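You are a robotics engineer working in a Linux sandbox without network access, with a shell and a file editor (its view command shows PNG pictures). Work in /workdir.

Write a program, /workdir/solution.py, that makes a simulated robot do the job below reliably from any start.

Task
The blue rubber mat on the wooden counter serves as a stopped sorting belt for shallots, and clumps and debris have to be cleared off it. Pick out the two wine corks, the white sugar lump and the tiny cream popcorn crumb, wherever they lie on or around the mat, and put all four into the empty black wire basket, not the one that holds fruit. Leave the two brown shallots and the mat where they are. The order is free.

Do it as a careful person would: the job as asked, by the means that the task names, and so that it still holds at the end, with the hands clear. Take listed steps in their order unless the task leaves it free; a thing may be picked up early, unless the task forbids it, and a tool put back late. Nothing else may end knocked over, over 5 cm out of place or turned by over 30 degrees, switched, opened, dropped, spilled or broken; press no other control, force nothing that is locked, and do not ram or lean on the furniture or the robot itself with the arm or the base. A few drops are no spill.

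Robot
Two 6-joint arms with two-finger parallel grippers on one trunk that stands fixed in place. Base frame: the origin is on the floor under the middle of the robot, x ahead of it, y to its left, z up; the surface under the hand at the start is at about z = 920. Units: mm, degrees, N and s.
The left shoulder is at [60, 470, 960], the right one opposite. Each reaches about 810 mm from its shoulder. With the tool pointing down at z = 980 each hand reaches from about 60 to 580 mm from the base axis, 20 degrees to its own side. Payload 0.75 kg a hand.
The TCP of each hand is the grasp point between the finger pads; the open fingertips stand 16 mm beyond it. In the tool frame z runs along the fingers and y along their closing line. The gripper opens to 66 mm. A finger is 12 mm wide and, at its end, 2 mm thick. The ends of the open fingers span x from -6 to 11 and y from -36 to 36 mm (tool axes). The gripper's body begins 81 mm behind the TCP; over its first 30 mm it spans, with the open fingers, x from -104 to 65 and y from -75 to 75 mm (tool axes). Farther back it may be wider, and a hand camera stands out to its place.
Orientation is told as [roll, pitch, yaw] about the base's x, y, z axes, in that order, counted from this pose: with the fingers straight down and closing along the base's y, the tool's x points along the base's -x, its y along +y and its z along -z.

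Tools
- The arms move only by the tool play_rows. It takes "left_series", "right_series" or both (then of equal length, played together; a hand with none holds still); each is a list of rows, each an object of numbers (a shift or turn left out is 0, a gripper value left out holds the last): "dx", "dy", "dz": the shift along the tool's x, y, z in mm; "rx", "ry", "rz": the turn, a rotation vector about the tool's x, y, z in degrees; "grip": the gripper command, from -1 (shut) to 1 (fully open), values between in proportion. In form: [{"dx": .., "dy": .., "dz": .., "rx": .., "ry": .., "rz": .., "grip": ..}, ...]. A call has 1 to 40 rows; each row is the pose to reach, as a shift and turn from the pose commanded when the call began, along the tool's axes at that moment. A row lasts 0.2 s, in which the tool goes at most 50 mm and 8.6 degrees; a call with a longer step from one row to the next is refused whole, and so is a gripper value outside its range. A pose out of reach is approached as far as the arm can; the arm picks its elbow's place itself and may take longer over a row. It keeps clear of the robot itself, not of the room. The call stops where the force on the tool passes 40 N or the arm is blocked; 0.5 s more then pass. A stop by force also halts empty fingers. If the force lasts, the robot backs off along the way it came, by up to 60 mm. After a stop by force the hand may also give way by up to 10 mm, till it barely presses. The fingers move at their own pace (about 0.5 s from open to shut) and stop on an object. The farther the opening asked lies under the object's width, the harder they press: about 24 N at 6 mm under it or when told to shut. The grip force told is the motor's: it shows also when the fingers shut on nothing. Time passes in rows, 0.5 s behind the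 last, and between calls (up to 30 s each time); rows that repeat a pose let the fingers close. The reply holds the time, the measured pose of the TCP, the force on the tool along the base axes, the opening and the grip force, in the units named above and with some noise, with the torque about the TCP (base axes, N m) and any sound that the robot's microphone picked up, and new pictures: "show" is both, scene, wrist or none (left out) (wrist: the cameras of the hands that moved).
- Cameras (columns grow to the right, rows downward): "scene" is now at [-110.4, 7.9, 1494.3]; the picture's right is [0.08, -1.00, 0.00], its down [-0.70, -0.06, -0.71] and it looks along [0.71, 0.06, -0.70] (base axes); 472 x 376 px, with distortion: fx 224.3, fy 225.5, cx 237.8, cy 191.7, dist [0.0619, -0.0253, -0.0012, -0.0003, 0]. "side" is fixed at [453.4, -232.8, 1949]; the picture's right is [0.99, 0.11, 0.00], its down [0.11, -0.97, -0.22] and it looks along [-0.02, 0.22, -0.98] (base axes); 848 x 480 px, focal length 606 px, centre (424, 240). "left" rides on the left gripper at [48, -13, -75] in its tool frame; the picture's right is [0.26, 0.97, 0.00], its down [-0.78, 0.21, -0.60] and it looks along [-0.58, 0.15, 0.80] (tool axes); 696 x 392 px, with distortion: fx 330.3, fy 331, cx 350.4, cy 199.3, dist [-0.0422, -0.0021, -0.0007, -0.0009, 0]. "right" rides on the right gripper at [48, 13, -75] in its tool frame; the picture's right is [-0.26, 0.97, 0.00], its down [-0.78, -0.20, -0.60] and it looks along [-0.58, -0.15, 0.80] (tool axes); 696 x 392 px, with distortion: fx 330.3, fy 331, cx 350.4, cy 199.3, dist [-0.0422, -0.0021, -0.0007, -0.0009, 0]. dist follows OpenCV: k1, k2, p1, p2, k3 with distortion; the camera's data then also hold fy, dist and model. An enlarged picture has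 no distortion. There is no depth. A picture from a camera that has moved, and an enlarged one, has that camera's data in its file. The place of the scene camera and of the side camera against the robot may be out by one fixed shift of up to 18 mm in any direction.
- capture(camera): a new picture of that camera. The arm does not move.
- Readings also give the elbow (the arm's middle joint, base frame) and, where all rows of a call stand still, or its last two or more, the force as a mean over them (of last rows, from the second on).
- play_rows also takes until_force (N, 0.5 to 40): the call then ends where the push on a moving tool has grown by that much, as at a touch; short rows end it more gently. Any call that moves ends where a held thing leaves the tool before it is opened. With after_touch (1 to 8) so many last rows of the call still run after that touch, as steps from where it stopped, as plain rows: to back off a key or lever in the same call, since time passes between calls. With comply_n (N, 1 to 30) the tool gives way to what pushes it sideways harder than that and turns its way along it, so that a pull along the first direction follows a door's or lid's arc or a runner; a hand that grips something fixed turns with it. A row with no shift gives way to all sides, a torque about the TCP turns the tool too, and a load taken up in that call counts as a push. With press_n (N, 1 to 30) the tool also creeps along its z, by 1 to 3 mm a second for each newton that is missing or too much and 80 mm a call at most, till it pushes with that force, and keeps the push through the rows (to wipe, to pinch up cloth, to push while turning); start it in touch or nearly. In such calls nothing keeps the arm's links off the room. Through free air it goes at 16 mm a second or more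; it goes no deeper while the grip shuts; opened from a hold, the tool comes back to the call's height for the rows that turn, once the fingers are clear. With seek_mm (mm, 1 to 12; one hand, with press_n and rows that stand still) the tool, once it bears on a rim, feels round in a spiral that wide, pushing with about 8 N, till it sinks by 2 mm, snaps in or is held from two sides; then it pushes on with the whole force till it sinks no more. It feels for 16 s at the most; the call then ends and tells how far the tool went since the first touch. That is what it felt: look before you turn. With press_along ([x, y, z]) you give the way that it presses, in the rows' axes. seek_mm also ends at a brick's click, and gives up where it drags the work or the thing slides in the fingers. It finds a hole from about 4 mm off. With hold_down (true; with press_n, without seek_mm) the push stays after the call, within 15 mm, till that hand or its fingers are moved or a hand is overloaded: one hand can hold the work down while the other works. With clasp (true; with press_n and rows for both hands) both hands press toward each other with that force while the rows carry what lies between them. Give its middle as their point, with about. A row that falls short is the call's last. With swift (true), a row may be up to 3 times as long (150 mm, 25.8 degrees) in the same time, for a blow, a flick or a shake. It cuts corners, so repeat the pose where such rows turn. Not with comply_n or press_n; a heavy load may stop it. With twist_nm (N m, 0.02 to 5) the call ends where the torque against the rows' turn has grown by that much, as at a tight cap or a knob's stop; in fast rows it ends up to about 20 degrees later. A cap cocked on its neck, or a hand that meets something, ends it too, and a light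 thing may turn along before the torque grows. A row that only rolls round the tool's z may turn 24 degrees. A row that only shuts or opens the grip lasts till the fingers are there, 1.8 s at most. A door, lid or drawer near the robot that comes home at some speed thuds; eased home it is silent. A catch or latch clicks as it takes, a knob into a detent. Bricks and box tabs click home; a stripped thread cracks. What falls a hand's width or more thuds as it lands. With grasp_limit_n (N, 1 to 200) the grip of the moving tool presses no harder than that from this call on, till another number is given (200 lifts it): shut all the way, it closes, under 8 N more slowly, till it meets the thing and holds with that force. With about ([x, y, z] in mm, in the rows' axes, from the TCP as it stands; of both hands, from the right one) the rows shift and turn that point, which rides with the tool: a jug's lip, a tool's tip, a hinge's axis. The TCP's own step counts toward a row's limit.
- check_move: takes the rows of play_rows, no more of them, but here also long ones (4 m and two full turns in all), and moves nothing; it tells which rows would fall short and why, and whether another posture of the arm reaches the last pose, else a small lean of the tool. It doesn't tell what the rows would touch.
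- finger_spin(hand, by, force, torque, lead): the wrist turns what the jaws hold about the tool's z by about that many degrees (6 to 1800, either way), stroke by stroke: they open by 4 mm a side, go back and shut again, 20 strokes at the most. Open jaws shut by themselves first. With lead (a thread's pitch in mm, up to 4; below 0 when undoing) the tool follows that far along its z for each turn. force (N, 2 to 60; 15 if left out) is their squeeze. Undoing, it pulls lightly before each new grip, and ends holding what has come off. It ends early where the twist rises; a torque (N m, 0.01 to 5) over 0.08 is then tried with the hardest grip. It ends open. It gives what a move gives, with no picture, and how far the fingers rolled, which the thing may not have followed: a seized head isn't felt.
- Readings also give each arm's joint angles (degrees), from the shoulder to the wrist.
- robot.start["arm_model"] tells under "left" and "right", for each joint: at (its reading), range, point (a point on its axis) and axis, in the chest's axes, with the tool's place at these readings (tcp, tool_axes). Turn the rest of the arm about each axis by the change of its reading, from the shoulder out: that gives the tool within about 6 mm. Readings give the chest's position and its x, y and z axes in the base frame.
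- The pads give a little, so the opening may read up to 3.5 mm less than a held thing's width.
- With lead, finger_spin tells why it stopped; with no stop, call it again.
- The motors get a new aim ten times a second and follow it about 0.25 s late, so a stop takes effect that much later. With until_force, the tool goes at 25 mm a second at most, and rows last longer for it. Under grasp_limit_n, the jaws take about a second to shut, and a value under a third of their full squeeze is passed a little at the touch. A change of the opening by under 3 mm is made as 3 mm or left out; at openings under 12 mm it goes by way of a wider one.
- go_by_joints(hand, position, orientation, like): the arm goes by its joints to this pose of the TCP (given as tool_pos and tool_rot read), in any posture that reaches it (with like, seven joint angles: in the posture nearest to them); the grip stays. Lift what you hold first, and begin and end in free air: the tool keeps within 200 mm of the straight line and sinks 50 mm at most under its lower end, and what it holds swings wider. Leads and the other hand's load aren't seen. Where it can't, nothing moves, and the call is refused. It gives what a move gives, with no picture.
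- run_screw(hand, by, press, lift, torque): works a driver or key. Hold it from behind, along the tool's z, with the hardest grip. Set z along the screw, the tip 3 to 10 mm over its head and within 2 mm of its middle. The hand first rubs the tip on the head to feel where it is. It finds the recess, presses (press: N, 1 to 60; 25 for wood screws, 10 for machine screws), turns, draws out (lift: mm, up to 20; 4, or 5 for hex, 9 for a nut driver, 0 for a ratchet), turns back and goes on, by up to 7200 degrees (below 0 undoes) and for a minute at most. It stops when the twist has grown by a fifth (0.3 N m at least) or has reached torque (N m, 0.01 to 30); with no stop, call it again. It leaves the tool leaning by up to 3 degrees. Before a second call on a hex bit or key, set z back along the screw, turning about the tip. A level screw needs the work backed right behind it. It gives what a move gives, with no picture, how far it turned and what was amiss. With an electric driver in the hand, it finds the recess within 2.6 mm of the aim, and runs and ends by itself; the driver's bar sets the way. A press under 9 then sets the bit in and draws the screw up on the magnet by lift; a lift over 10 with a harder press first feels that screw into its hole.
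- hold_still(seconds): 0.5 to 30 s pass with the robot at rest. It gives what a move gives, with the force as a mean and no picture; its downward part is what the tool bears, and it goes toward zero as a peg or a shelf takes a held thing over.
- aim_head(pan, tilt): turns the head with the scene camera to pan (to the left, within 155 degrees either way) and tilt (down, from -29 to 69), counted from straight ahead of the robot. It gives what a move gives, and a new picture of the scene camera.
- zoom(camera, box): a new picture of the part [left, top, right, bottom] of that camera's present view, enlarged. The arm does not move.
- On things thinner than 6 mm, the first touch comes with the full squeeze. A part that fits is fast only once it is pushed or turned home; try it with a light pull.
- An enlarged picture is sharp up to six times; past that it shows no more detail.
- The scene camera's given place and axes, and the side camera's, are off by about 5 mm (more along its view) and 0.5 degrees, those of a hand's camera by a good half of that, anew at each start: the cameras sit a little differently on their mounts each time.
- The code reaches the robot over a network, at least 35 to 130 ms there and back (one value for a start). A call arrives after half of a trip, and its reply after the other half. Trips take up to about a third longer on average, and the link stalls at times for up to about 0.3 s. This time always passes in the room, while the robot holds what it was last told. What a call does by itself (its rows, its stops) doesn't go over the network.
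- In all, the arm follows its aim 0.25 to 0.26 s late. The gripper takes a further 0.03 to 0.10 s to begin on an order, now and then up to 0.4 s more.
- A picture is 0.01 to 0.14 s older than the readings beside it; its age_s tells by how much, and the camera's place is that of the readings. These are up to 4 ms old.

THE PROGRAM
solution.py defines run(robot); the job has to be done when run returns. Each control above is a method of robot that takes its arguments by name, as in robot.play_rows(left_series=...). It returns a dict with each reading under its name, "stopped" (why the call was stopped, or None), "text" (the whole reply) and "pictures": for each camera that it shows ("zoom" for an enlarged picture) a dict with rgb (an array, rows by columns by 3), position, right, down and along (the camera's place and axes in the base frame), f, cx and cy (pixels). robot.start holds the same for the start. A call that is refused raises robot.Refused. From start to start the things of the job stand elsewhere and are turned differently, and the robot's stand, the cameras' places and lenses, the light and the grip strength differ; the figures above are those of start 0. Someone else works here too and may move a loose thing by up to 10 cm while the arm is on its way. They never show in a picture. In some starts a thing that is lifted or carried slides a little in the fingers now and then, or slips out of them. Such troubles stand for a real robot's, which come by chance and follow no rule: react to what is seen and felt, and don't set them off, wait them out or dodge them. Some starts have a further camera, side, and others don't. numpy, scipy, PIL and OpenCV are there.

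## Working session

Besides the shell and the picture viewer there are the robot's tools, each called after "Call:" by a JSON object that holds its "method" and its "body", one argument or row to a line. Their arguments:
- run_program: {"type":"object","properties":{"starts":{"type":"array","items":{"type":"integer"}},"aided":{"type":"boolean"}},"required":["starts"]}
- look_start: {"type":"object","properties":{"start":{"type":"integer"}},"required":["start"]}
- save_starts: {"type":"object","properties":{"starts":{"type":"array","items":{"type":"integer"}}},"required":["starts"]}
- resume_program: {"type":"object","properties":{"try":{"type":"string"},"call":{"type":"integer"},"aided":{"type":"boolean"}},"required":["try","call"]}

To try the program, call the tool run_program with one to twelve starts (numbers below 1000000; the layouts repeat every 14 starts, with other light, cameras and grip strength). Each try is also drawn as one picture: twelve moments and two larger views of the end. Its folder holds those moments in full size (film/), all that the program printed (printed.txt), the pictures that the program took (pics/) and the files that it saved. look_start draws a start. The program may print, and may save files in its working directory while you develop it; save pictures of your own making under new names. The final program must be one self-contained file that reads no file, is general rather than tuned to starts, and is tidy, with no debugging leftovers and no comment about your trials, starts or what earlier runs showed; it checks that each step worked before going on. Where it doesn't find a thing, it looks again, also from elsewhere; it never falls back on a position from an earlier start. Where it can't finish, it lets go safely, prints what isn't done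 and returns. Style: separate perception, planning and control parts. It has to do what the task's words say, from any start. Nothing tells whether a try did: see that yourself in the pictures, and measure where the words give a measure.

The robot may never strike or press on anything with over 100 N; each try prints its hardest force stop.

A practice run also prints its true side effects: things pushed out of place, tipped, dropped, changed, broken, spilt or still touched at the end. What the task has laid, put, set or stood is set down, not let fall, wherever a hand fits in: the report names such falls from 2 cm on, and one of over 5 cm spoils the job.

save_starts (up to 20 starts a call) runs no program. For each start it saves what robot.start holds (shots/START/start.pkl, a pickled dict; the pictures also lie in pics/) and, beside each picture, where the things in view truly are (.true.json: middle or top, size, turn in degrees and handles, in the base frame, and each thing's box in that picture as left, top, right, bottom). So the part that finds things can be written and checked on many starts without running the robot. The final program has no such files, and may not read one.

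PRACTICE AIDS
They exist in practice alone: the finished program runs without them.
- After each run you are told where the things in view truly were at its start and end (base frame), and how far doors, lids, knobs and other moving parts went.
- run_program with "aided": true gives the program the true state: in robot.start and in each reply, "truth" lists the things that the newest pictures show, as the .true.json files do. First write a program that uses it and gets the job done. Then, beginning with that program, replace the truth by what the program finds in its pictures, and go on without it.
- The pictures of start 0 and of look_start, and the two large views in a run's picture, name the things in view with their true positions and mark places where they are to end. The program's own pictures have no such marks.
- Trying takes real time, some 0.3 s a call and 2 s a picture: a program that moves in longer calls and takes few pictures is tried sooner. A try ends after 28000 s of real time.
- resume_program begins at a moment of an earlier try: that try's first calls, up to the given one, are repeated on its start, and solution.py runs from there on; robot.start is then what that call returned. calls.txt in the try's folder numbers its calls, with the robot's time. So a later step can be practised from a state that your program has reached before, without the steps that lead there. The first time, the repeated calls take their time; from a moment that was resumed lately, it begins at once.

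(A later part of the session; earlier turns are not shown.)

```bash
cd /workdir; cat parts/a_geometry.py parts/b_perception.py | sed -n 520,900p
```

```text
        points = np.vstack([np.linspace(a, b, 3 + int(length(b - a) / 3))[1:-1] for a, b in edges])
        along = np.vstack([np.tile(b - a, (1 + int(length(b - a) / 3), 1)) for a, b in edges])
        along = self.on_tool.project(points + 0.01 * along) - self.on_tool.project(points)
        outward = along[:, ::-1] * [-1, 1] / length(along)[:, None]
        shift = np.zeros(3)
        for span, steps, across in ((10, 21, 3.0), (2, 17, 1.2)):
            shifts = shift + np.array(list(product(np.linspace(-span, span, steps), repeat=3)))
            pixels = self.on_tool.project(points - shifts[:, None])
            contrast = sample(light, pixels + across * outward) - sample(light, pixels - across * outward)
            scores = np.minimum(contrast, 0.9).mean(1)
            shift = shifts[scores.argmax()]
        if scores.max() > 0.25:
            self.values[self.MOUNT_SHIFT] = self.prior[self.MOUNT_SHIFT] = shift
            self.spread[self.MOUNT_SHIFT] = 0.4

    def add(self, view, mat):
        """Keep the mat's edges as seen in a picture, with the place that the mat had then."""
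        self.sightings.append((self.joints_at(view), mat_edge_rays(view), mat))

    def fit(self):
        """Fit all pictures so far. Returns how many of them show a good stretch of edge that fits."""
        joints, rays, mats = zip(*self.sightings)
        owner = np.repeat(np.arange(len(rays)), [len(r) for r in rays])
        centres = at_height([mat.centre for mat in mats], 0)
        unturn = turn(2, [-mat.yaw for mat in mats])

        def situation(values):
            place, axes = self.camera_pose(np.array(joints), values)
            return apply(unturn, place - centres)[owner], (unturn @ axes)[owner], Mat(np.zeros(2), 0.0)

        self.values, fits = fit_to_mat(situation, np.vstack(rays), self.values, self.prior, self.spread)
        return int((np.bincount(owner, fits) >= np.maximum(20, 0.6 * np.bincount(owner))).sum())


# ---- The baskets ----

def find_dark_outlines(view, outline, around, reach, step, hidden=()):
    """Places at the height of the rim where something dark has an outline, as (place, contrast), the clearest first."""
    half = int(np.abs(outline).max() / step + 12)
    grid = Grid(around, reach + half * step, step)
    rgb, known = view.flatten(grid, RIM_Z, hidden)
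    light = rgb.mean(-1)
    dark = np.clip(1 - light / max(np.percentile(light * known, 90), 1), 0, 1)
    inside = hull_mask(outline / step + half, (2 * half + 1,) * 2)
    means, shares = [], []
    for band in (inside & grown(~inside, 8 / step), ~inside & grown(inside, 8 / step)):
        shares.append(cv2.filter2D(known.astype(np.float32), -1, band / band.sum()))
        means.append(cv2.filter2D((dark * known).astype(np.float32), -1, band / band.sum()) / (shares[-1] + 1e-3))
    response = (means[0] - means[1]) * np.minimum(np.minimum(*shares) / 0.35, 1)
    response[np.abs(grid.places - around).max(-1) > reach] = 0
    peaks = (response == ndimage.maximum_filter(response, int(100 / step))) & (response > 0.1)
    return sorted(zip(grid.places[peaks], response[peaks]), key=lambda peak: -peak[1])


def find_basket(view, around, reach, hidden):
    """The centre of the wire basket near a place, and how clearly it shows. Its outline depends on where it stands."""
    for _ in range(3):
        outline = view.cast(basket_outline(around, 3), RIM_Z) - around
        centre, contrast = (find_dark_outlines(view, outline, around, reach, 1.0, hidden) or [(around, 0.0)])[0]
        if length(centre - around) < 8:
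            break
        around, reach = centre, 20
    return centre, contrast


def find_fruit(view, around):
    """The middle of the largest heap of vivid red, orange or yellow near a place, if there is one."""
    grid = Grid(around, 800, 4.0)
    rgb, _ = view.flatten(grid, COUNTER_Z + 55)
    vivid = (rgb[..., 0] - rgb[..., 2] > np.maximum(70, 0.62 * rgb[..., 0])).astype(np.uint8)
    count, labels, stats, _ = cv2.connectedComponentsWithStats(cv2.morphologyEx(vivid, cv2.MORPH_CLOSE, disc(4)))
    areas = stats[1:count, cv2.CC_STAT_AREA] * grid.step ** 2
    return grid.places[labels == 1 + areas.argmax()].mean(0) if areas.max(initial=0) > 6000 else None


def basket_outline(centre, margin=5):
    return np.vstack([at_height(centre + circle(radius + margin, 48), z) for radius, z in BASKET_WALL])


# ---- The small things ----

LIKELY, SURE = 0.55, 0.75  # scores of a match
COLOUR_RANGES = {  # paleness, warmth, and hue from yellow to red
    "sugar lump": ((0.85, 9), (-1, 0.24), (-0.015, 0.06)),
    "popcorn crumb": ((0.55, 9), (0.05, 0.38), (-1, 0.015)),
    "cork": ((0.25, 0.95), (0.2, 0.55), (-0.06, 0.035)),
    "shallot": ((0.25, 0.95), (0.34, 1), (0.04, 1)),
}


class TopView:
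    """A picture laid flat on the counter, with the evidence that a thing covers each millimetre."""
    shapes = SHAPES

    def __init__(self, view, grid, hidden, ground_z):
        self.view, self.grid, self.ground_z = view, grid, ground_z
        self.rgb, self.known = view.flatten(grid, MAT_Z, hidden)
        self.evidence = np.zeros(self.known.shape, np.float32)
        self.on_mat = np.zeros(self.known.shape, bool)
        self.white = None

    def silhouette(self, thing):
        return (self.view.cast(thing.points, MAT_Z) - self.grid.origin) / self.grid.step

    def cover(self, thing, margin=0):
        return hull_mask(self.silhouette(thing), self.known.shape, margin)

    def shows_bare(self, thing):
        """Whether the picture shows that a thing is not at its place."""
        seen = self.cover(thing) & self.known
        return seen.sum() > max(30, 0.6 * hull_area(self.silhouette(thing))) and self.evidence[seen].mean() < 0.3

    def colour_misfit(self, kind, where):
        """How far some pixels are from the colour of this kind of thing. The mat sheds blue light on things."""
        red, green, blue = self.rgb[where].T
        colour = np.array([np.percentile(self.rgb[where].min(-1), 70) / self.white,
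                           np.median((red - blue) / (red + 10)), np.median(((red + blue) / 2 - green) / (red + 10))])
        colour += self.on_mat[where].mean() * np.array([0, 0.12, 0.03])
        return np.abs(colour - np.clip(colour, *np.transpose(COLOUR_RANGES[kind]))) @ [1.5, 2, 5]


class CounterView(TopView):
    def __init__(self, view, grid, hidden, mat):
        super().__init__(view, grid, hidden, mat.surface_z)
        inset = mat.inset(grid.places)
        self.on_mat = inset > 0
        self.weigh_mat(inset)
        self.weigh_wood(self.known & (inset < -3.5))

    def weigh_mat(self, inset):
        """On the mat, whatever is not blue is a thing."""
        blue = blueness(self.rgb) / (self.rgb.mean(-1) + 10)
        rubber = self.known & (inset > 2.5) & (blue > 0.3)
        if rubber.sum() < 500:
            self.known &= inset < -3.5
            return
        self.white = np.median(self.rgb[rubber].max(-1))
        self.evidence = np.clip(1.5 - 2.5 * blue / np.median(blue[rubber]), 0, 1) * (inset > -3.5)
        self.known &= (inset > 2.5) | (inset < -3.5) | (self.evidence < 0.5)

    def weigh_wood(self, wood):
        """Off the mat, a thing is what differs in hue from the grain round it; shadows hardly do."""
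        if wood.sum() < 500:
            self.known &= ~wood
            return
        self.white = self.white or 1.05 * np.median(self.rgb[wood].max(-1))
        red, green, blue = np.log(cv2.GaussianBlur(self.rgb, (0, 0), 0.8) + 10).transpose(2, 0, 1)
        light, warmth, yellowness = (stand_out(c, wood) for c in (green, red - blue, 2 * green - red - blue))
        contrast = np.max([warmth / 0.11, (0.12 * np.maximum(light, 0) - warmth) / 0.055, yellowness / 0.042], 0)
        self.evidence[wood] = outlined(contrast * wood)[wood]


class BasketView(TopView):
    """In the basket, a thing is what is lighter or warmer than its dark floor, and wider than a gap in its mesh."""
    shapes = [shape for shape in SHAPES if shape.kind in WANTED]

    def __init__(self, view, centre, hidden):
        super().__init__(view, Grid(centre, 190), hidden, partial(basket_ground_z, centre))
        radius = length(self.grid.places - centre)
        self.known &= (radius < 105) & (length(view.cast(at_height(self.grid.places, MAT_Z), RIM_Z) - centre) < RIM_RADIUS - 8)
        floor = self.known & (radius < BASKET_FLOOR_RADIUS)
        if floor.sum() < 500:
            self.known[:] = False
            return
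        smooth = cv2.GaussianBlur(self.rgb, (0, 0), 1.2) + 10
        warmth = np.log(smooth[..., 0] / smooth[..., 2])
        solid = cv2.morphologyEx(self.rgb.max(-1), cv2.MORPH_OPEN, disc(3)) + 10
        self.white = 2.6 * np.percentile(solid[floor], 55)
        background = self.white * np.interp(radius, [42, 55, 90], [0.385, 0.48, 0.75])
        contrast = np.maximum((warmth - np.percentile(warmth[floor], 40)) / 0.2, np.log(solid / background) / 0.42)
        self.evidence = np.clip(2 * cv2.morphologyEx(contrast.astype(np.float32), cv2.MORPH_CLOSE, disc(1)) - 1.5, 0, 1)


def outlined(contrast):
    """Evidence from a contrast that is 1 at the least for a thing: holes closed, edges at half their height."""
    contrast = cv2.morphologyEx(contrast.astype(np.float32), cv2.MORPH_CLOSE, disc(3))
    return np.clip(contrast / np.maximum(0.22 * cv2.dilate(contrast, disc(3)), 1) - 0.5, 0, 1)


def stand_out(channel, valid):
    """A channel less the median of its valid values over some 7 cm round each place."""
    coarse = np.pad(np.where(valid, channel, np.inf)[3::6, 3::6], 6, constant_values=np.inf)
    ranked = np.sort(np.lib.stride_tricks.sliding_window_view(coarse, (13, 13)).reshape(len(coarse) - 12, -1, 169))
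    median = np.take_along_axis(ranked, np.isfinite(ranked).sum(-1, keepdims=True) // 2, -1)[..., 0]
    return channel - cv2.resize(np.nan_to_num(median, posinf=0), channel.shape[::-1])


def match(top, known, thing, around, reach):
    """The thing moved to where, within reach of a pixel, its silhouette best fits the evidence."""
    outline = top.silhouette(thing)
    middle = (outline.max(0) + outline.min(0)) / 2
    half = np.ceil((outline.max(0) - outline.min(0)) / 2).astype(int) + 5
    inside = hull_mask((outline - middle) * (1 - 0.5 / (half - 5)) + half, 2 * half[::-1] + 1)
    ring = grown(inside, 4) & ~grown(inside, 1)
    low, high = around - half - reach, around + half + reach + 1
    if low.min() < 0 or np.any(high > known.shape[::-1]):
        return replace(thing, score=0.0)
    window = np.s_[low[1]:high[1], low[0]:high[0]]
    seen = known[window].astype(np.float32)
    means, shares = [], []
    for mask in (inside.astype(np.float32), ring.astype(np.float32)):
        count = cv2.matchTemplate(seen, mask, cv2.TM_CCORR)
        means.append(cv2.matchTemplate(seen * top.evidence[window], mask, cv2.TM_CCORR) / (count + 1))
        shares.append(count / mask.sum())
    scores = means[0] - means[1] - 0.5 * (1 - np.minimum(*shares)) ** 2 - 0.04 * (not thing.shape.usual)
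    scores = cv2.GaussianBlur(scores, (0, 0), 0.6) * (np.minimum(*shares) > 0.4)
    _, score, _, spot = cv2.minMaxLoc(scores)
    shrink = (top.view.place[2] - thing.middle[2]) / (top.view.place[2] - MAT_Z)
    shift = (around - reach + spot - middle) * top.grid.step * shrink
    return replace(thing, foot=thing.foot + [*shift, 0], score=score)


def refine(top, known, thing):
    """The thing shifted and turned a little to fit the evidence, with a score that counts its colour too."""
    for step in (6, 3):
        outline = top.silhouette(thing)
        middle = np.round((outline.max(0) + outline.min(0)) / 2).astype(int)
        thing = replace(thing, foot=at_height(thing.foot[:2], top.ground_z(thing.foot)))
        thing = max((match(top, known, replace(thing, yaw=thing.yaw + change), middle, 4)
                     for change in ((-step, 0, step) if thing.shape.faces else [0])), key=lambda t: t.score)
    covered = top.cover(thing) & known & (top.evidence > 0.5)
    return replace(thing, score=thing.score - (top.colour_misfit(thing.kind, covered) if covered.sum() >= 30 else 1))


def explain_blob(top, known, blob):
    """The thing that best accounts for a blob of evidence or for a part of it."""
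    pixels = np.argwhere(blob)[:, ::-1]
    around = np.round((pixels.max(0) + pixels.min(0)) / 2).astype(int)
    reach = int(min(np.ptp(pixels, axis=0).max() / 2 + 8, 40))
    spot = at_height(top.grid.origin + around * top.grid.step, MAT_Z)
    options = []
    for shape in top.shapes:
        xy = top.view.cast(spot, MAT_Z + shape.height / 2)
        start = Thing(shape, at_height(xy, top.ground_z(xy)))
        if hull_area(top.silhouette(start)) > 4 * len(pixels):
            continue
        yaws = range(0, 180, 18) if shape.faces else [0]
        best = max((match(top, known, replace(start, yaw=yaw), around, reach) for yaw in yaws), key=lambda t: t.score)
        best = refine(top, known, best)
        covered = (top.cover(best) & blob).sum()
        if covered >= 30:
            options.append((best.score + 0.25 * covered / len(pixels), best))
    return max(options, key=lambda option: option[0])[1] if options else None


def find_again(top, expected):
    """Those of the expected things that are still at about their places. Each may hide a part of another."""
    masks = [top.cover(thing, 3) for thing in expected]
    crowd = np.sum(masks, 0)
    found = [refine(top, top.known & (crowd == mask), thing)
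             for thing, mask in zip(expected, masks) if (mask & top.known).any()]
    return [thing for thing in found if thing.score >= SURE]


def find_things(top, region, expected=()):
    """The expected things that are found again, and others for the blobs of evidence that reach into a region."""
    known, things = top.known.copy(), find_again(top, expected)
    for thing in things:
        known &= ~top.cover(thing, 3)
    marked = ndimage.binary_opening((top.evidence > 0.5) & known, disc(1))
    labels, _ = ndimage.label(marked)
    sizes = np.bincount(labels.ravel())
    for label in np.unique(labels[region & marked]):
        blob = labels == label
        while 45 <= blob.sum() and sizes[label] < 12000:
            thing = explain_blob(top, known, blob)
            if thing is None or thing.score < LIKELY:
                break
            things.append(thing)
            known &= ~top.cover(thing, 2)
            blob = ndimage.binary_opening(blob & known, disc(2))
    return things


def overlap(one, other):
    a, b = one.balls, other.balls
    return (cdist(a[:, :3], b[:, :3]) - a[:, 3:] - b[:, 3]).min() < -6


def kinds(things):
    return Counter(thing.kind for thing in things)


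def at_most(things, counts):
    """The first things of each kind, up to its count."""
    return [thing for i, thing in enumerate(things) if kinds(things[:i])[thing.kind] < counts[thing.kind]]


class World:
    """What is known of the counter: the mat, the baskets and the small things."""

    def __init__(self, mat, basket, fruit):
        self.mat, self.basket, self.fruit = mat, basket, fruit
        self.loose, self.stored = [], []
        self.misses = []  # the places of things that could not be taken

    def move_basket(self, centre):
        """Note where the basket is; its contents go along. Returns how far it has moved."""
        shift = centre - self.basket
        self.basket = centre
        for thing in self.stored:
            thing.foot = thing.foot + [*shift, 0]
        return length(shift)

    def surroundings(self, xy):
        """Whether places lie where a thing may get to from the mat, or on its way to the basket."""
        near = (self.mat.inset(xy) > -130) | (length(xy - self.basket) < RIM_RADIUS + 150)
        return near if self.fruit is None else near & (length(xy - self.fruit) > FRUIT_BASKET_RADIUS)

    def see_counter(self, view, centre, hidden):
        """Bring the loose things up to date. The wood is searched only for what is not on the mat."""
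        top = CounterView(view, Grid(centre, 330), [basket_outline(self.basket), *hidden], self.mat)
        found = find_things(top, self.mat.inset(top.grid.places) > 3,
                            [thing for thing in self.loose if thing.score >= SURE])
        self.loose = [thing for thing in self.loose if not top.shows_bare(thing)]
        self.add_loose(found)
        lacking = self.missing - kinds(thing for thing in self.leads if thing in found or self.mat.inset(thing.foot) > 0)
        if lacking:
            for thing in found:
                top.known &= ~top.cover(thing, 4)
            on_wood = find_things(top, self.surroundings(top.grid.places) & ~top.on_mat)
            self.add_loose(thing for thing in on_wood if thing.kind in lacking)

    def add_loose(self, found):
        """A sighting replaces what was at its place, but a doubtful one displaces no better one."""
        for new in found:
            same_place = [old for old in self.loose if overlap(old, new)]
            if all(new.score >= min(SURE, old.score - 0.2 * (old.kind == new.kind)) for old in same_place):
                self.loose = [old for old in self.loose if old not in same_place] + [new]

    def see_basket(self, view, hidden):
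        """Bring the stored things up to date. Those that the picture hides are taken to be there still."""
        top = BasketView(view, self.basket, hidden)
        found = sorted(find_things(top, top.known, self.stored), key=lambda thing: -thing.score)
        unseen = [old for old in self.stored if not top.shows_bare(old)
                  and not any(new.kind == old.kind and overlap(old, new) for new in found)]
        self.stored = at_most(found + unseen, WANTED)

    def nearest_like(self, thing, reach):
        """The loose thing of the same kind that lies nearest to a thing, within reach."""
        alike = [other for other in self.loose if other.kind == thing.kind and length(other.foot - thing.foot) < reach]
        return min(alike, key=lambda other: length(other.foot - thing.foot), default=None)

    @contextmanager
    def supposing(self, loose):
        """The map as it would be with other loose things."""
        self.loose, loose = loose, self.loose
        try:
            yield
        finally:
            self.loose = loose

    def misses_at(self, thing):
        return sum(length(place - thing.foot) < 15 for place in self.misses)

    @property
    def missing(self):
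        return WANTED - kinds(self.stored)

    @property
    def debris(self):
        """The likeliest loose things of the missing kinds, and any other that surely lies on the mat."""
        on_mat = [thing for thing in self.loose if thing.kind in WANTED and self.mat.inset(thing.foot) > 0]
        ranked = sorted(self.loose, key=lambda t: 0.15 * self.misses_at(t) - t.score - 0.3 * (t in on_mat))
        likeliest = at_most(ranked, self.missing)
        return likeliest + [thing for thing in on_mat if thing.score >= SURE and thing not in likeliest]

    @property
    def leads(self):
        """The debris that is still worth going for."""
        return [thing for thing in self.debris if self.misses_at(thing) < 2]
```

```bash
cd /workdir; cat parts/c_planning.py
```

```text
# ======================================================================================
# Planning
# ======================================================================================

LEANS = np.arange(-15, 56, 5)
LEAST_CLEARANCE = 2.5
TIP_CLEARANCE = 3.5  # fingertips that rub on the ground close in jerks
OVER_THE_RIM = RIM_Z + 35
WAY_IN = np.linspace(1, 0, 10) ** 1.2  # the share of an approach that is still to go at each of its points


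def wall_distances():
    """The distance to the wire basket's wall, by radius and by height over the counter, in half millimetres."""
    free = np.ones((600, 600), np.uint8)
    cv2.polylines(free, [np.round(2 * (BASKET_WALL - [0, COUNTER_Z]))[:, ::-1].astype(np.int32)], False, 0)
    return ndimage.distance_transform_edt(free) / 2 - 3


WALL_DISTANCE = wall_distances()


@dataclass
class Load:
    """A thing in the fingers: as it lay, and the tool pose that took it."""
    thing: Thing
    place: np.ndarray
    yaw: float
    lean: float
    width: float

    def in_tool_frame(self, points):
        return (points - self.place) @ tool_axes(self.yaw, self.lean)


@dataclass
class Reach:
    """A straight way from a stand-off to the pose where a thing is taken or let go."""
    hand: str
    path: np.ndarray
    opening: float
    cost: float
    load: Load

    @property
    def standoff(self):
        return self.path[0]


@dataclass
class Transfer:
    pick: Reach
    taker: str  # the hand for which the thing is set down on the mat, or None if it goes to the basket
    cost: float
    difficulty: float  # the share of the cost that comes from where the thing lies


def combinations(*choices):
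    """Every combination of the choices, as one array for each."""
    picks = np.meshgrid(*[np.arange(len(choice)) for choice in choices], indexing="ij")
    return [np.asarray(choice, float)[pick.ravel()] for choice, pick in zip(choices, picks)]


def beyond(value, scale):
    return (np.maximum(value, 0) / scale) ** 2


def from_above(joints, reach, rise):
    """Paths that come down on postures by about this much, mostly by the shoulder, at this distance from it."""
    return joints - np.multiply.outer(WAY_IN, [[0, np.degrees(np.arcsin(rise / reach)) - 1.5, 2, 0, 0, 0]])


def strain(joints):
    """The cost of a nearly straight elbow, and of a wrist rolled far round."""
    return beyond(STRAIGHT_ELBOW + 42 - joints[..., 2], 9) + beyond(np.abs(joints[..., 5]) - 90, 40)


def crowding(clearance):
    return beyond(18 - clearance, 5) + 5 * np.maximum(LEAST_CLEARANCE + 2 - clearance, 0)


class Planner:
    def __init__(self, world, calibrations):
        self.world, self.calibrations = world, calibrations
        self.allowance = 0.0  # by how much a hand may graze things where it finds no way otherwise

    def kinematics(self, hand):
        return self.calibrations[hand].kinematics

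    def clearance(self, hand, joints, opening, load=None, but=None, landing=False):
        """The least gap between an arm and the things round it. When landing, the fingers may be low."""
        elbow, wrist, tcp, axes = self.kinematics(hand).chain(joints)
        fingers = both_fingers(FINGER_BALLS[:, :3], np.broadcast_to(opening, joints.shape[:-1]))
        carried = np.zeros((0, 4)) if load is None else load.thing.balls
        rigid = np.vstack([carried[:, :3] if load is None else load.in_tool_frame(carried[:, :3]),
                           BODY_BALLS[hand][:, :3]])
        on_tool = np.concatenate([fingers, np.broadcast_to(rigid, joints.shape[:-1] + rigid.shape)], -2)
        forearm = wrist[..., None, :] + np.array([[0.15], [0.3], [0.45], [0.6]]) * (elbow - wrist)[..., None, :]
        centres = np.concatenate([tcp[..., None, :] + on_tool @ transposed(axes), forearm], -2)
        radii = np.r_[FINGER_BALLS[:, 3], FINGER_BALLS[:, 3], carried[:, 3], BODY_BALLS[hand][:, 3], 38, 38, 30, 30]
        above = centres[..., 2] - MAT_Z
        if landing:
            above[..., :2 * len(FINGER_BALLS) + len(carried)] = np.inf
        return (np.minimum(above, self.distance(centres, but) + self.allowance) - radii).min(-1)

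    def distance(self, points, but):
        """The distance from points to the baskets and the small things."""
        world = self.world
        x, y, z = flat = points.reshape(-1, 3).T
        cells = np.clip(2 * np.array([np.hypot(x - world.basket[0], y - world.basket[1]), z - COUNTER_Z]), 0, 599)
        nearest = WALL_DISTANCE[tuple(cells.astype(int))]
        if world.fruit is not None:
            aside = np.hypot(x - world.fruit[0], y - world.fruit[1]) - FRUIT_BASKET_RADIUS
            nearest = np.minimum(nearest, np.maximum(aside, z - FRUIT_BASKET_TOP))
        balls = np.vstack([np.zeros((1, 4))] + [thing.balls for thing in world.loose if thing is not but]
                          + [thing.balls for thing in world.stored])
        low = z < MAT_Z + 95
        if low.any():
            nearest[low] = np.minimum(nearest[low], (cdist(balls[:, :3], flat.T[low]) - balls[:, 3:]).min(0))
        return nearest.reshape(points.shape[:-1])

    def cheapest(self, hand, propose, ranges, way_in, **around):
        """Search ranges of choices for the best tool pose with a clear way to it.

        propose(choices) gives tool places, tool axes, openings and costs; way_in(joints) gives the paths
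        to such poses. Returns (choice, joint path, cost), or None if even the best is too tight.
        """
        kinematics, random = self.kinematics(hand), np.random.default_rng(0)
        low, high = np.transpose(ranges)
        choices = random.uniform(low, high, (50 * 2 ** len(ranges) + 1000, len(ranges)))
        for spread, first_cut in ((0.1, 800), (0.06, 300), (0.03, 300), (0.015, 200), (0, 200)):
            places, axes, openings, costs = propose(choices.T)
            ends = kinematics.joints(places, axes)
            guesses = np.where(within_limits(ends), costs + strain(ends), np.inf)
            kept = np.argsort(guesses)[:min(first_cut, np.isfinite(guesses).sum())]
            if not len(kept):
                return None
            gaps = self.clearance(hand, ends[kept], openings[kept], landing=True, **around)
            kept = kept[np.argsort(guesses[kept] + crowding(gaps))[:first_cut // 6]]
            paths = way_in(ends[kept])
            gaps = self.clearance(hand, paths, openings[kept], landing=True, **around).min(0)
            totals = np.where(within_limits(paths).all(0), costs[kept] + strain(paths).max(0) + crowding(gaps), np.inf)
            order = np.argsort(totals)
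            leaders = choices[kept[order[:12]]]
            offspring = np.repeat(leaders, 40, 0) + random.normal(0, spread * (high - low), (40 * len(leaders), len(low)))
            choices = np.vstack([leaders, np.clip(offspring, low, high)])
        best = order[0]
        if gaps[best] < LEAST_CLEARANCE or not np.isfinite(totals[best]):
            return None
        return leaders[0], paths[:, best], totals[best]

    def pick(self, hand, thing, lean_wish=None, like=None, failures=()):
        """The best way for a hand to take a thing, or None. It keeps close to an earlier plan that it is like."""
        shape, towards = thing.shape, bearing(hand, thing.foot)

        def propose(choices):
            yaws, leans, spares = choices
            axes = tool_axes(yaws, leans)
            lowest = (axes[:, 2] @ (FINGER_PROFILE - PADS).T).min(1)
            heights = np.maximum(shape.height / 2, TIP_CLEARANCE - lowest)
            places = thing.foot + np.outer(heights, [0, 0, 1]) - axes @ PADS
            askew = np.min([np.abs((yaws - thing.yaw - face) % 180 - 90) for face in shape.faces] or [0 * yaws], 0)
            costs = (beyond(np.abs(leans - 10) - 10, 16) + ((yaws - towards) / 70) ** 2 + beyond(26 - spares, 10)
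                     + np.where(askew > 22, np.inf, (askew / 8) ** 2))
            if lean_wish is not None:
                costs += ((leans - lean_wish) / 8) ** 2
            if like is not None:
                costs += np.minimum(((yaws - like.load.yaw) / 8) ** 2, 3)
            for failed in failures:
                costs += 6 * (failed.hand == hand) * np.exp(-((yaws - failed.load.yaw) / 25) ** 2)
            return places, axes, np.ptp(axes[:, :, 1] @ thing.points.T, axis=1) + spares, costs

        def along_the_fingers(joints):
            places, axes = self.kinematics(hand).pose(joints)
            return self.kinematics(hand).joints(places - np.multiply.outer(75 * WAY_IN, axes[:, :, 2]), axes)

        ranges = [(towards - 120, towards + 120), LEANS[[0, -1]], (11, 26)]
        best = self.cheapest(hand, propose, ranges, along_the_fingers, but=thing)
        if best is None:
            return None
        choice, path, cost = best
        place, _, opening, _ = (value[0] for value in propose(choice[:, None]))
        return Reach(hand, path, min(opening, FULL_OPENING), cost,
                     Load(thing, place, choice[0], choice[1], opening - choice[2]))

    def lift(self, reach):
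        """The path by which to leave a pick: upright if there is room, to keep the load off the counter's edge."""
        hand, load = reach.hand, reach.load
        upright = from_above(reach.path[-1], length(load.place - SHOULDER[hand]), 65)[:, 0]
        gaps = self.clearance(hand, np.array([upright, reach.path]), load.width, load, load.thing, landing=True).min(1)
        return upright if gaps[0] >= min(15, gaps[1] - 0.5) and within_limits(upright).all() else reach.path

    def put(self, hand, load, centre, half, site, rise, tilt_scale, failures, leans=(-15, 55), drops=(-12, 28)):
        """The best way to set a load down within half a square's side of a centre, or None.

        site(spots) gives the height of the ground at spots, and their costs. The tool may be spun about
        its own axis, and may let go a little above the ground, where there is no room otherwise.
        """
        towards, opening = bearing(hand, centre), load.width + 12
        middle = load.in_tool_frame(load.thing.middle)
        tips = both_fingers(FINGER_PROFILE, opening)
        points = load.in_tool_frame(load.thing.points)

        def propose(choices):
            spots, (yaws, leans, spins, drops) = choices[:2].T, choices[2:]
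            spins, drops = np.sign(spins) * np.maximum(np.abs(spins) - 10, 0), np.maximum(drops, 1)
            axes = tool_axes(yaws, leans) @ turn(2, spins)
            ground, costs = site(spots)
            bottoms = (axes[:, 2] @ points.T).min(1)
            heights = drops - np.minimum(bottoms, (axes[:, 2] @ tips.T).min(1) + 1 - TIP_CLEARANCE)
            places, falls = at_height(spots - apply(axes, middle)[:, :2], ground + heights), heights + bottoms
            tilts = np.degrees(np.arccos(np.clip(axes[:, 2] @ tool_axes(0, load.lean)[2], -1, 1)))
            costs = (costs + (tilts / tilt_scale) ** 2 + beyond(leans - 20, 30) + ((yaws - towards) / 45) ** 2
                     + (spins / 25) ** 2 + (falls - 1) / 4 + beyond(np.minimum(falls, 28) - 12, 3))
            for failed in failures:
                costs += 15 * np.exp(-(length(spots - failed.load.thing.foot[:2]) / 25) ** 2)
            return places, axes, np.full(len(yaws), opening), costs

        ranges = [*(centre[:, None] + [-half, half]), (towards - 50, towards + 50), leans, (-55, 55), drops]
        way_in = partial(from_above, reach=length(centre - SHOULDER[hand][:2]), rise=rise)
        best = self.cheapest(hand, propose, ranges, way_in, load=load, but=load.thing)
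        if best is None:
            return None
        choice, path, cost = best
        spot, yaw, lean = choice[:2], choice[2], choice[3]
        resting = replace(load.thing, foot=at_height(spot, site(spot)[0]), yaw=load.thing.yaw + yaw - load.yaw)
        return Reach(hand, path, opening, cost, replace(load, thing=resting, yaw=yaw, lean=lean))

    def put_in_basket(self, hand, load, failures=()):
        """Low things go to the far side of the basket's floor and corks to its sides, to leave room for the rest."""
        centre = self.world.basket

        def site(spots):
            ahead, aside = ((spots - centre) @ turn(2, bearing(hand, centre))[:2, :2]).T
            out_of_the_way = np.abs(aside) if load.thing.kind == "cork" else ahead / 2
            return basket_ground_z(centre, spots), ((np.hypot(ahead, aside) - 28) / 14) ** 2 + 1 - out_of_the_way / 42

        put = partial(self.put, hand, load, centre, 58, site, OVER_THE_RIM - BASKET_FLOOR_Z, 14, failures)
        return put() or put(leans=(45, 80), drops=(15, 75))  # the hand does not fit in at the end of its reach

    def put_on_mat(self, taker, hand, load, failures=()):
        """Set a load down in the open on the mat, where the taker gets at it easily."""
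        mat = self.world.mat

        def site(spots):
            room = self.distance(at_height(spots, MAT_Z + 20), load.thing)
            costs = (beyond(length(spots - SHOULDER[taker][:2]) - 560, 50) + beyond(55 - room, 12)
                     + beyond(60 - mat.inset(spots), 20) + beyond(30 - mat.inset(spots), 2)
                     + beyond(RIM_RADIUS + 70 - length(spots - self.world.basket), 20))
            return MAT_Z, costs

        spots = Grid(mat.centre, MAT_HALF, 10).places.reshape(-1, 2)
        reach_costs = beyond(length(spots - SHOULDER[hand][:2]) - 600, 50)
        centre = spots[np.argmin(site(spots)[1] + reach_costs)]
        return self.put(hand, load, centre, 25, site, 60, 4 if load.thing.shape.height > 25 else 9, failures)

    def pick_and_put(self, hand, thing, put, failures=()):
        """A pick and a put that suit each other, as (cost, pick, put), or None."""
        options, wish = [], None
        for _ in range(2):
            pick = self.pick(hand, thing, wish, failures=failures)
            down = pick and put(hand, pick.load)
            if down is None:
                break
            options.append((pick.cost + down.cost, pick, down))
            if abs(down.load.lean - pick.load.lean) < 4:
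                break
            wish = down.load.lean
        return min(options, key=lambda option: option[0], default=None)

    def transfer(self, thing, failures):
        """How to begin moving a thing to the basket, or None."""
        taker, giver = sorted(HANDS, key=lambda hand: length(self.world.basket - SHOULDER[hand][:2]))
        options = []
        for hand in (taker, giver):
            direct = self.pick_and_put(hand, thing, self.put_in_basket, failures)
            if direct:
                options.append(Transfer(direct[1], None, direct[0], direct[1].cost))
                if hand == taker and direct[1].cost < 4:
                    return options[0]
        first = self.pick_and_put(giver, thing, partial(self.put_on_mat, taker), failures)
        if first and length(first[2].load.thing.foot - thing.foot) > 30:
            with self.world.supposing([other for other in self.world.loose if other is not thing]):
                second = self.pick_and_put(taker, first[2].load.thing, self.put_in_basket)
            if second:
                options.append(Transfer(first[1], taker, first[1].cost + second[0] + 5, first[1].cost + second[1].cost))
        return min(options, key=lambda option: option.cost, default=None)

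    def next_transfer(self, things, failures_at):
        """The first transfer that other debris does not hinder, or else the least hard, or None.

        Low things go first: they leave most room in the basket.
        """
        options = []
        for thing in sorted(things, key=lambda thing: (self.world.misses_at(thing) // 2, thing.score < SURE,
                                                       thing.kind == "cork", length(thing.foot[:2] - self.world.basket))):
            option = self.transfer(thing, failures_at(thing))
            if option is None:
                continue
            if option.difficulty < 7:
                return option
            with self.world.supposing([other for other in self.world.loose if other is thing or other not in things]):
                alone = self.transfer(thing, ())
            if alone is None or option.difficulty < alone.difficulty + 4:
                return option
            options.append(option)
        return min(options, key=lambda option: option.difficulty, default=None)

    def look(self, hand, target, yaw_wish=0, lean_wish=0, height_wish=1100):
        """Joint angles from which a hand's camera sees a point ahead of the fingers, or None."""
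        camera, towards = self.calibrations[hand].on_tool, bearing(hand, target)
        yaws, leans, heights, rows = combinations(towards + yaw_wish * np.array([1, 0.5, 0]), LEANS[:-2],
                                                  np.arange(OVER_THE_RIM + 25, 1230, 20), [50, 80, 110, 150, 190])
        axes = tool_axes(yaws, leans)
        sight = apply(axes @ camera.axes, camera.rays(np.c_[np.full(len(rows), camera.lens[0, 2]), rows]))
        lens = apply(axes, camera.place)
        places = target + sight * ((heights + lens[:, 2] - target[2]) / np.minimum(sight[:, 2], -0.25))[:, None] - lens
        joints = self.kinematics(hand).joints(places, axes)
        costs = (((yaws - towards - yaw_wish) / 30) ** 2 + ((leans - lean_wish) / 12) ** 2
                 + ((heights - height_wish) / 50) ** 2 + ((rows - 100) / 60) ** 2 + strain(joints))
        usable = within_limits(joints) & (sight[:, 2] < -0.25) & (length(places[:, :2] - SHOULDER[hand][:2]) > 200)
        usable &= (places[:, 0] > 200) & (self.clearance(hand, joints, FULL_OPENING) > 30)
        return joints[np.where(usable, costs, np.inf).argmin()] if usable.any() else None

    def raised(self, hand, joints, height):
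        """The arm swung up about its shoulder till the TCP is at least this high."""
        swung = joints - np.multiply.outer(np.arange(0, 60, 0.5), np.eye(6)[1])
        return swung[np.argmax(self.kinematics(hand).pose(swung)[0][:, 2] >= height)]

    def way_up(self, hand, joints, height):
        """Postures that raise the TCP to a height, and then bend the elbow if it is stretched.

        Shoulder and elbow turn the same way round meanwhile, so that their frictions cancel in the force reading.
        """
        flex = max(STRETCHED_ELBOW - joints[2], 0) * np.array([0, 0, 1, 0, -1, 0])
        top = self.raised(hand, joints + flex, height)
        return [joints, top - flex - [0, 0.7, 0.7, 0, 0, 0], top] if flex.any() else [joints, top]

    def route(self, hand, start, goal, opening, load=None):
        """The lowest clear way between two postures: up, across and down."""
        around = dict(opening=opening, load=load)
        wanted = min(22, self.clearance(hand, np.array([start, goal]), **around).min() - 1)
        best_gap, best = -np.inf, None
        for heights in sorted(product((0, 1000, 1040, 1080, 1120, 1170), repeat=2), key=sum):
            path = np.array(self.way_up(hand, start, heights[0]) + self.way_up(hand, goal, heights[1])[::-1])
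            gap = self.clearance(hand, self.kinematics(hand).subdivide(path, 12, 4), **around).min()
            if gap >= wanted:
                return path[1:]
            if gap > best_gap:
                best_gap, best = gap, path[1:]
        if best_gap < min(LEAST_CLEARANCE, wanted - 3):
            raise Trouble(f"no clear way for the {hand} hand")
        return best
```

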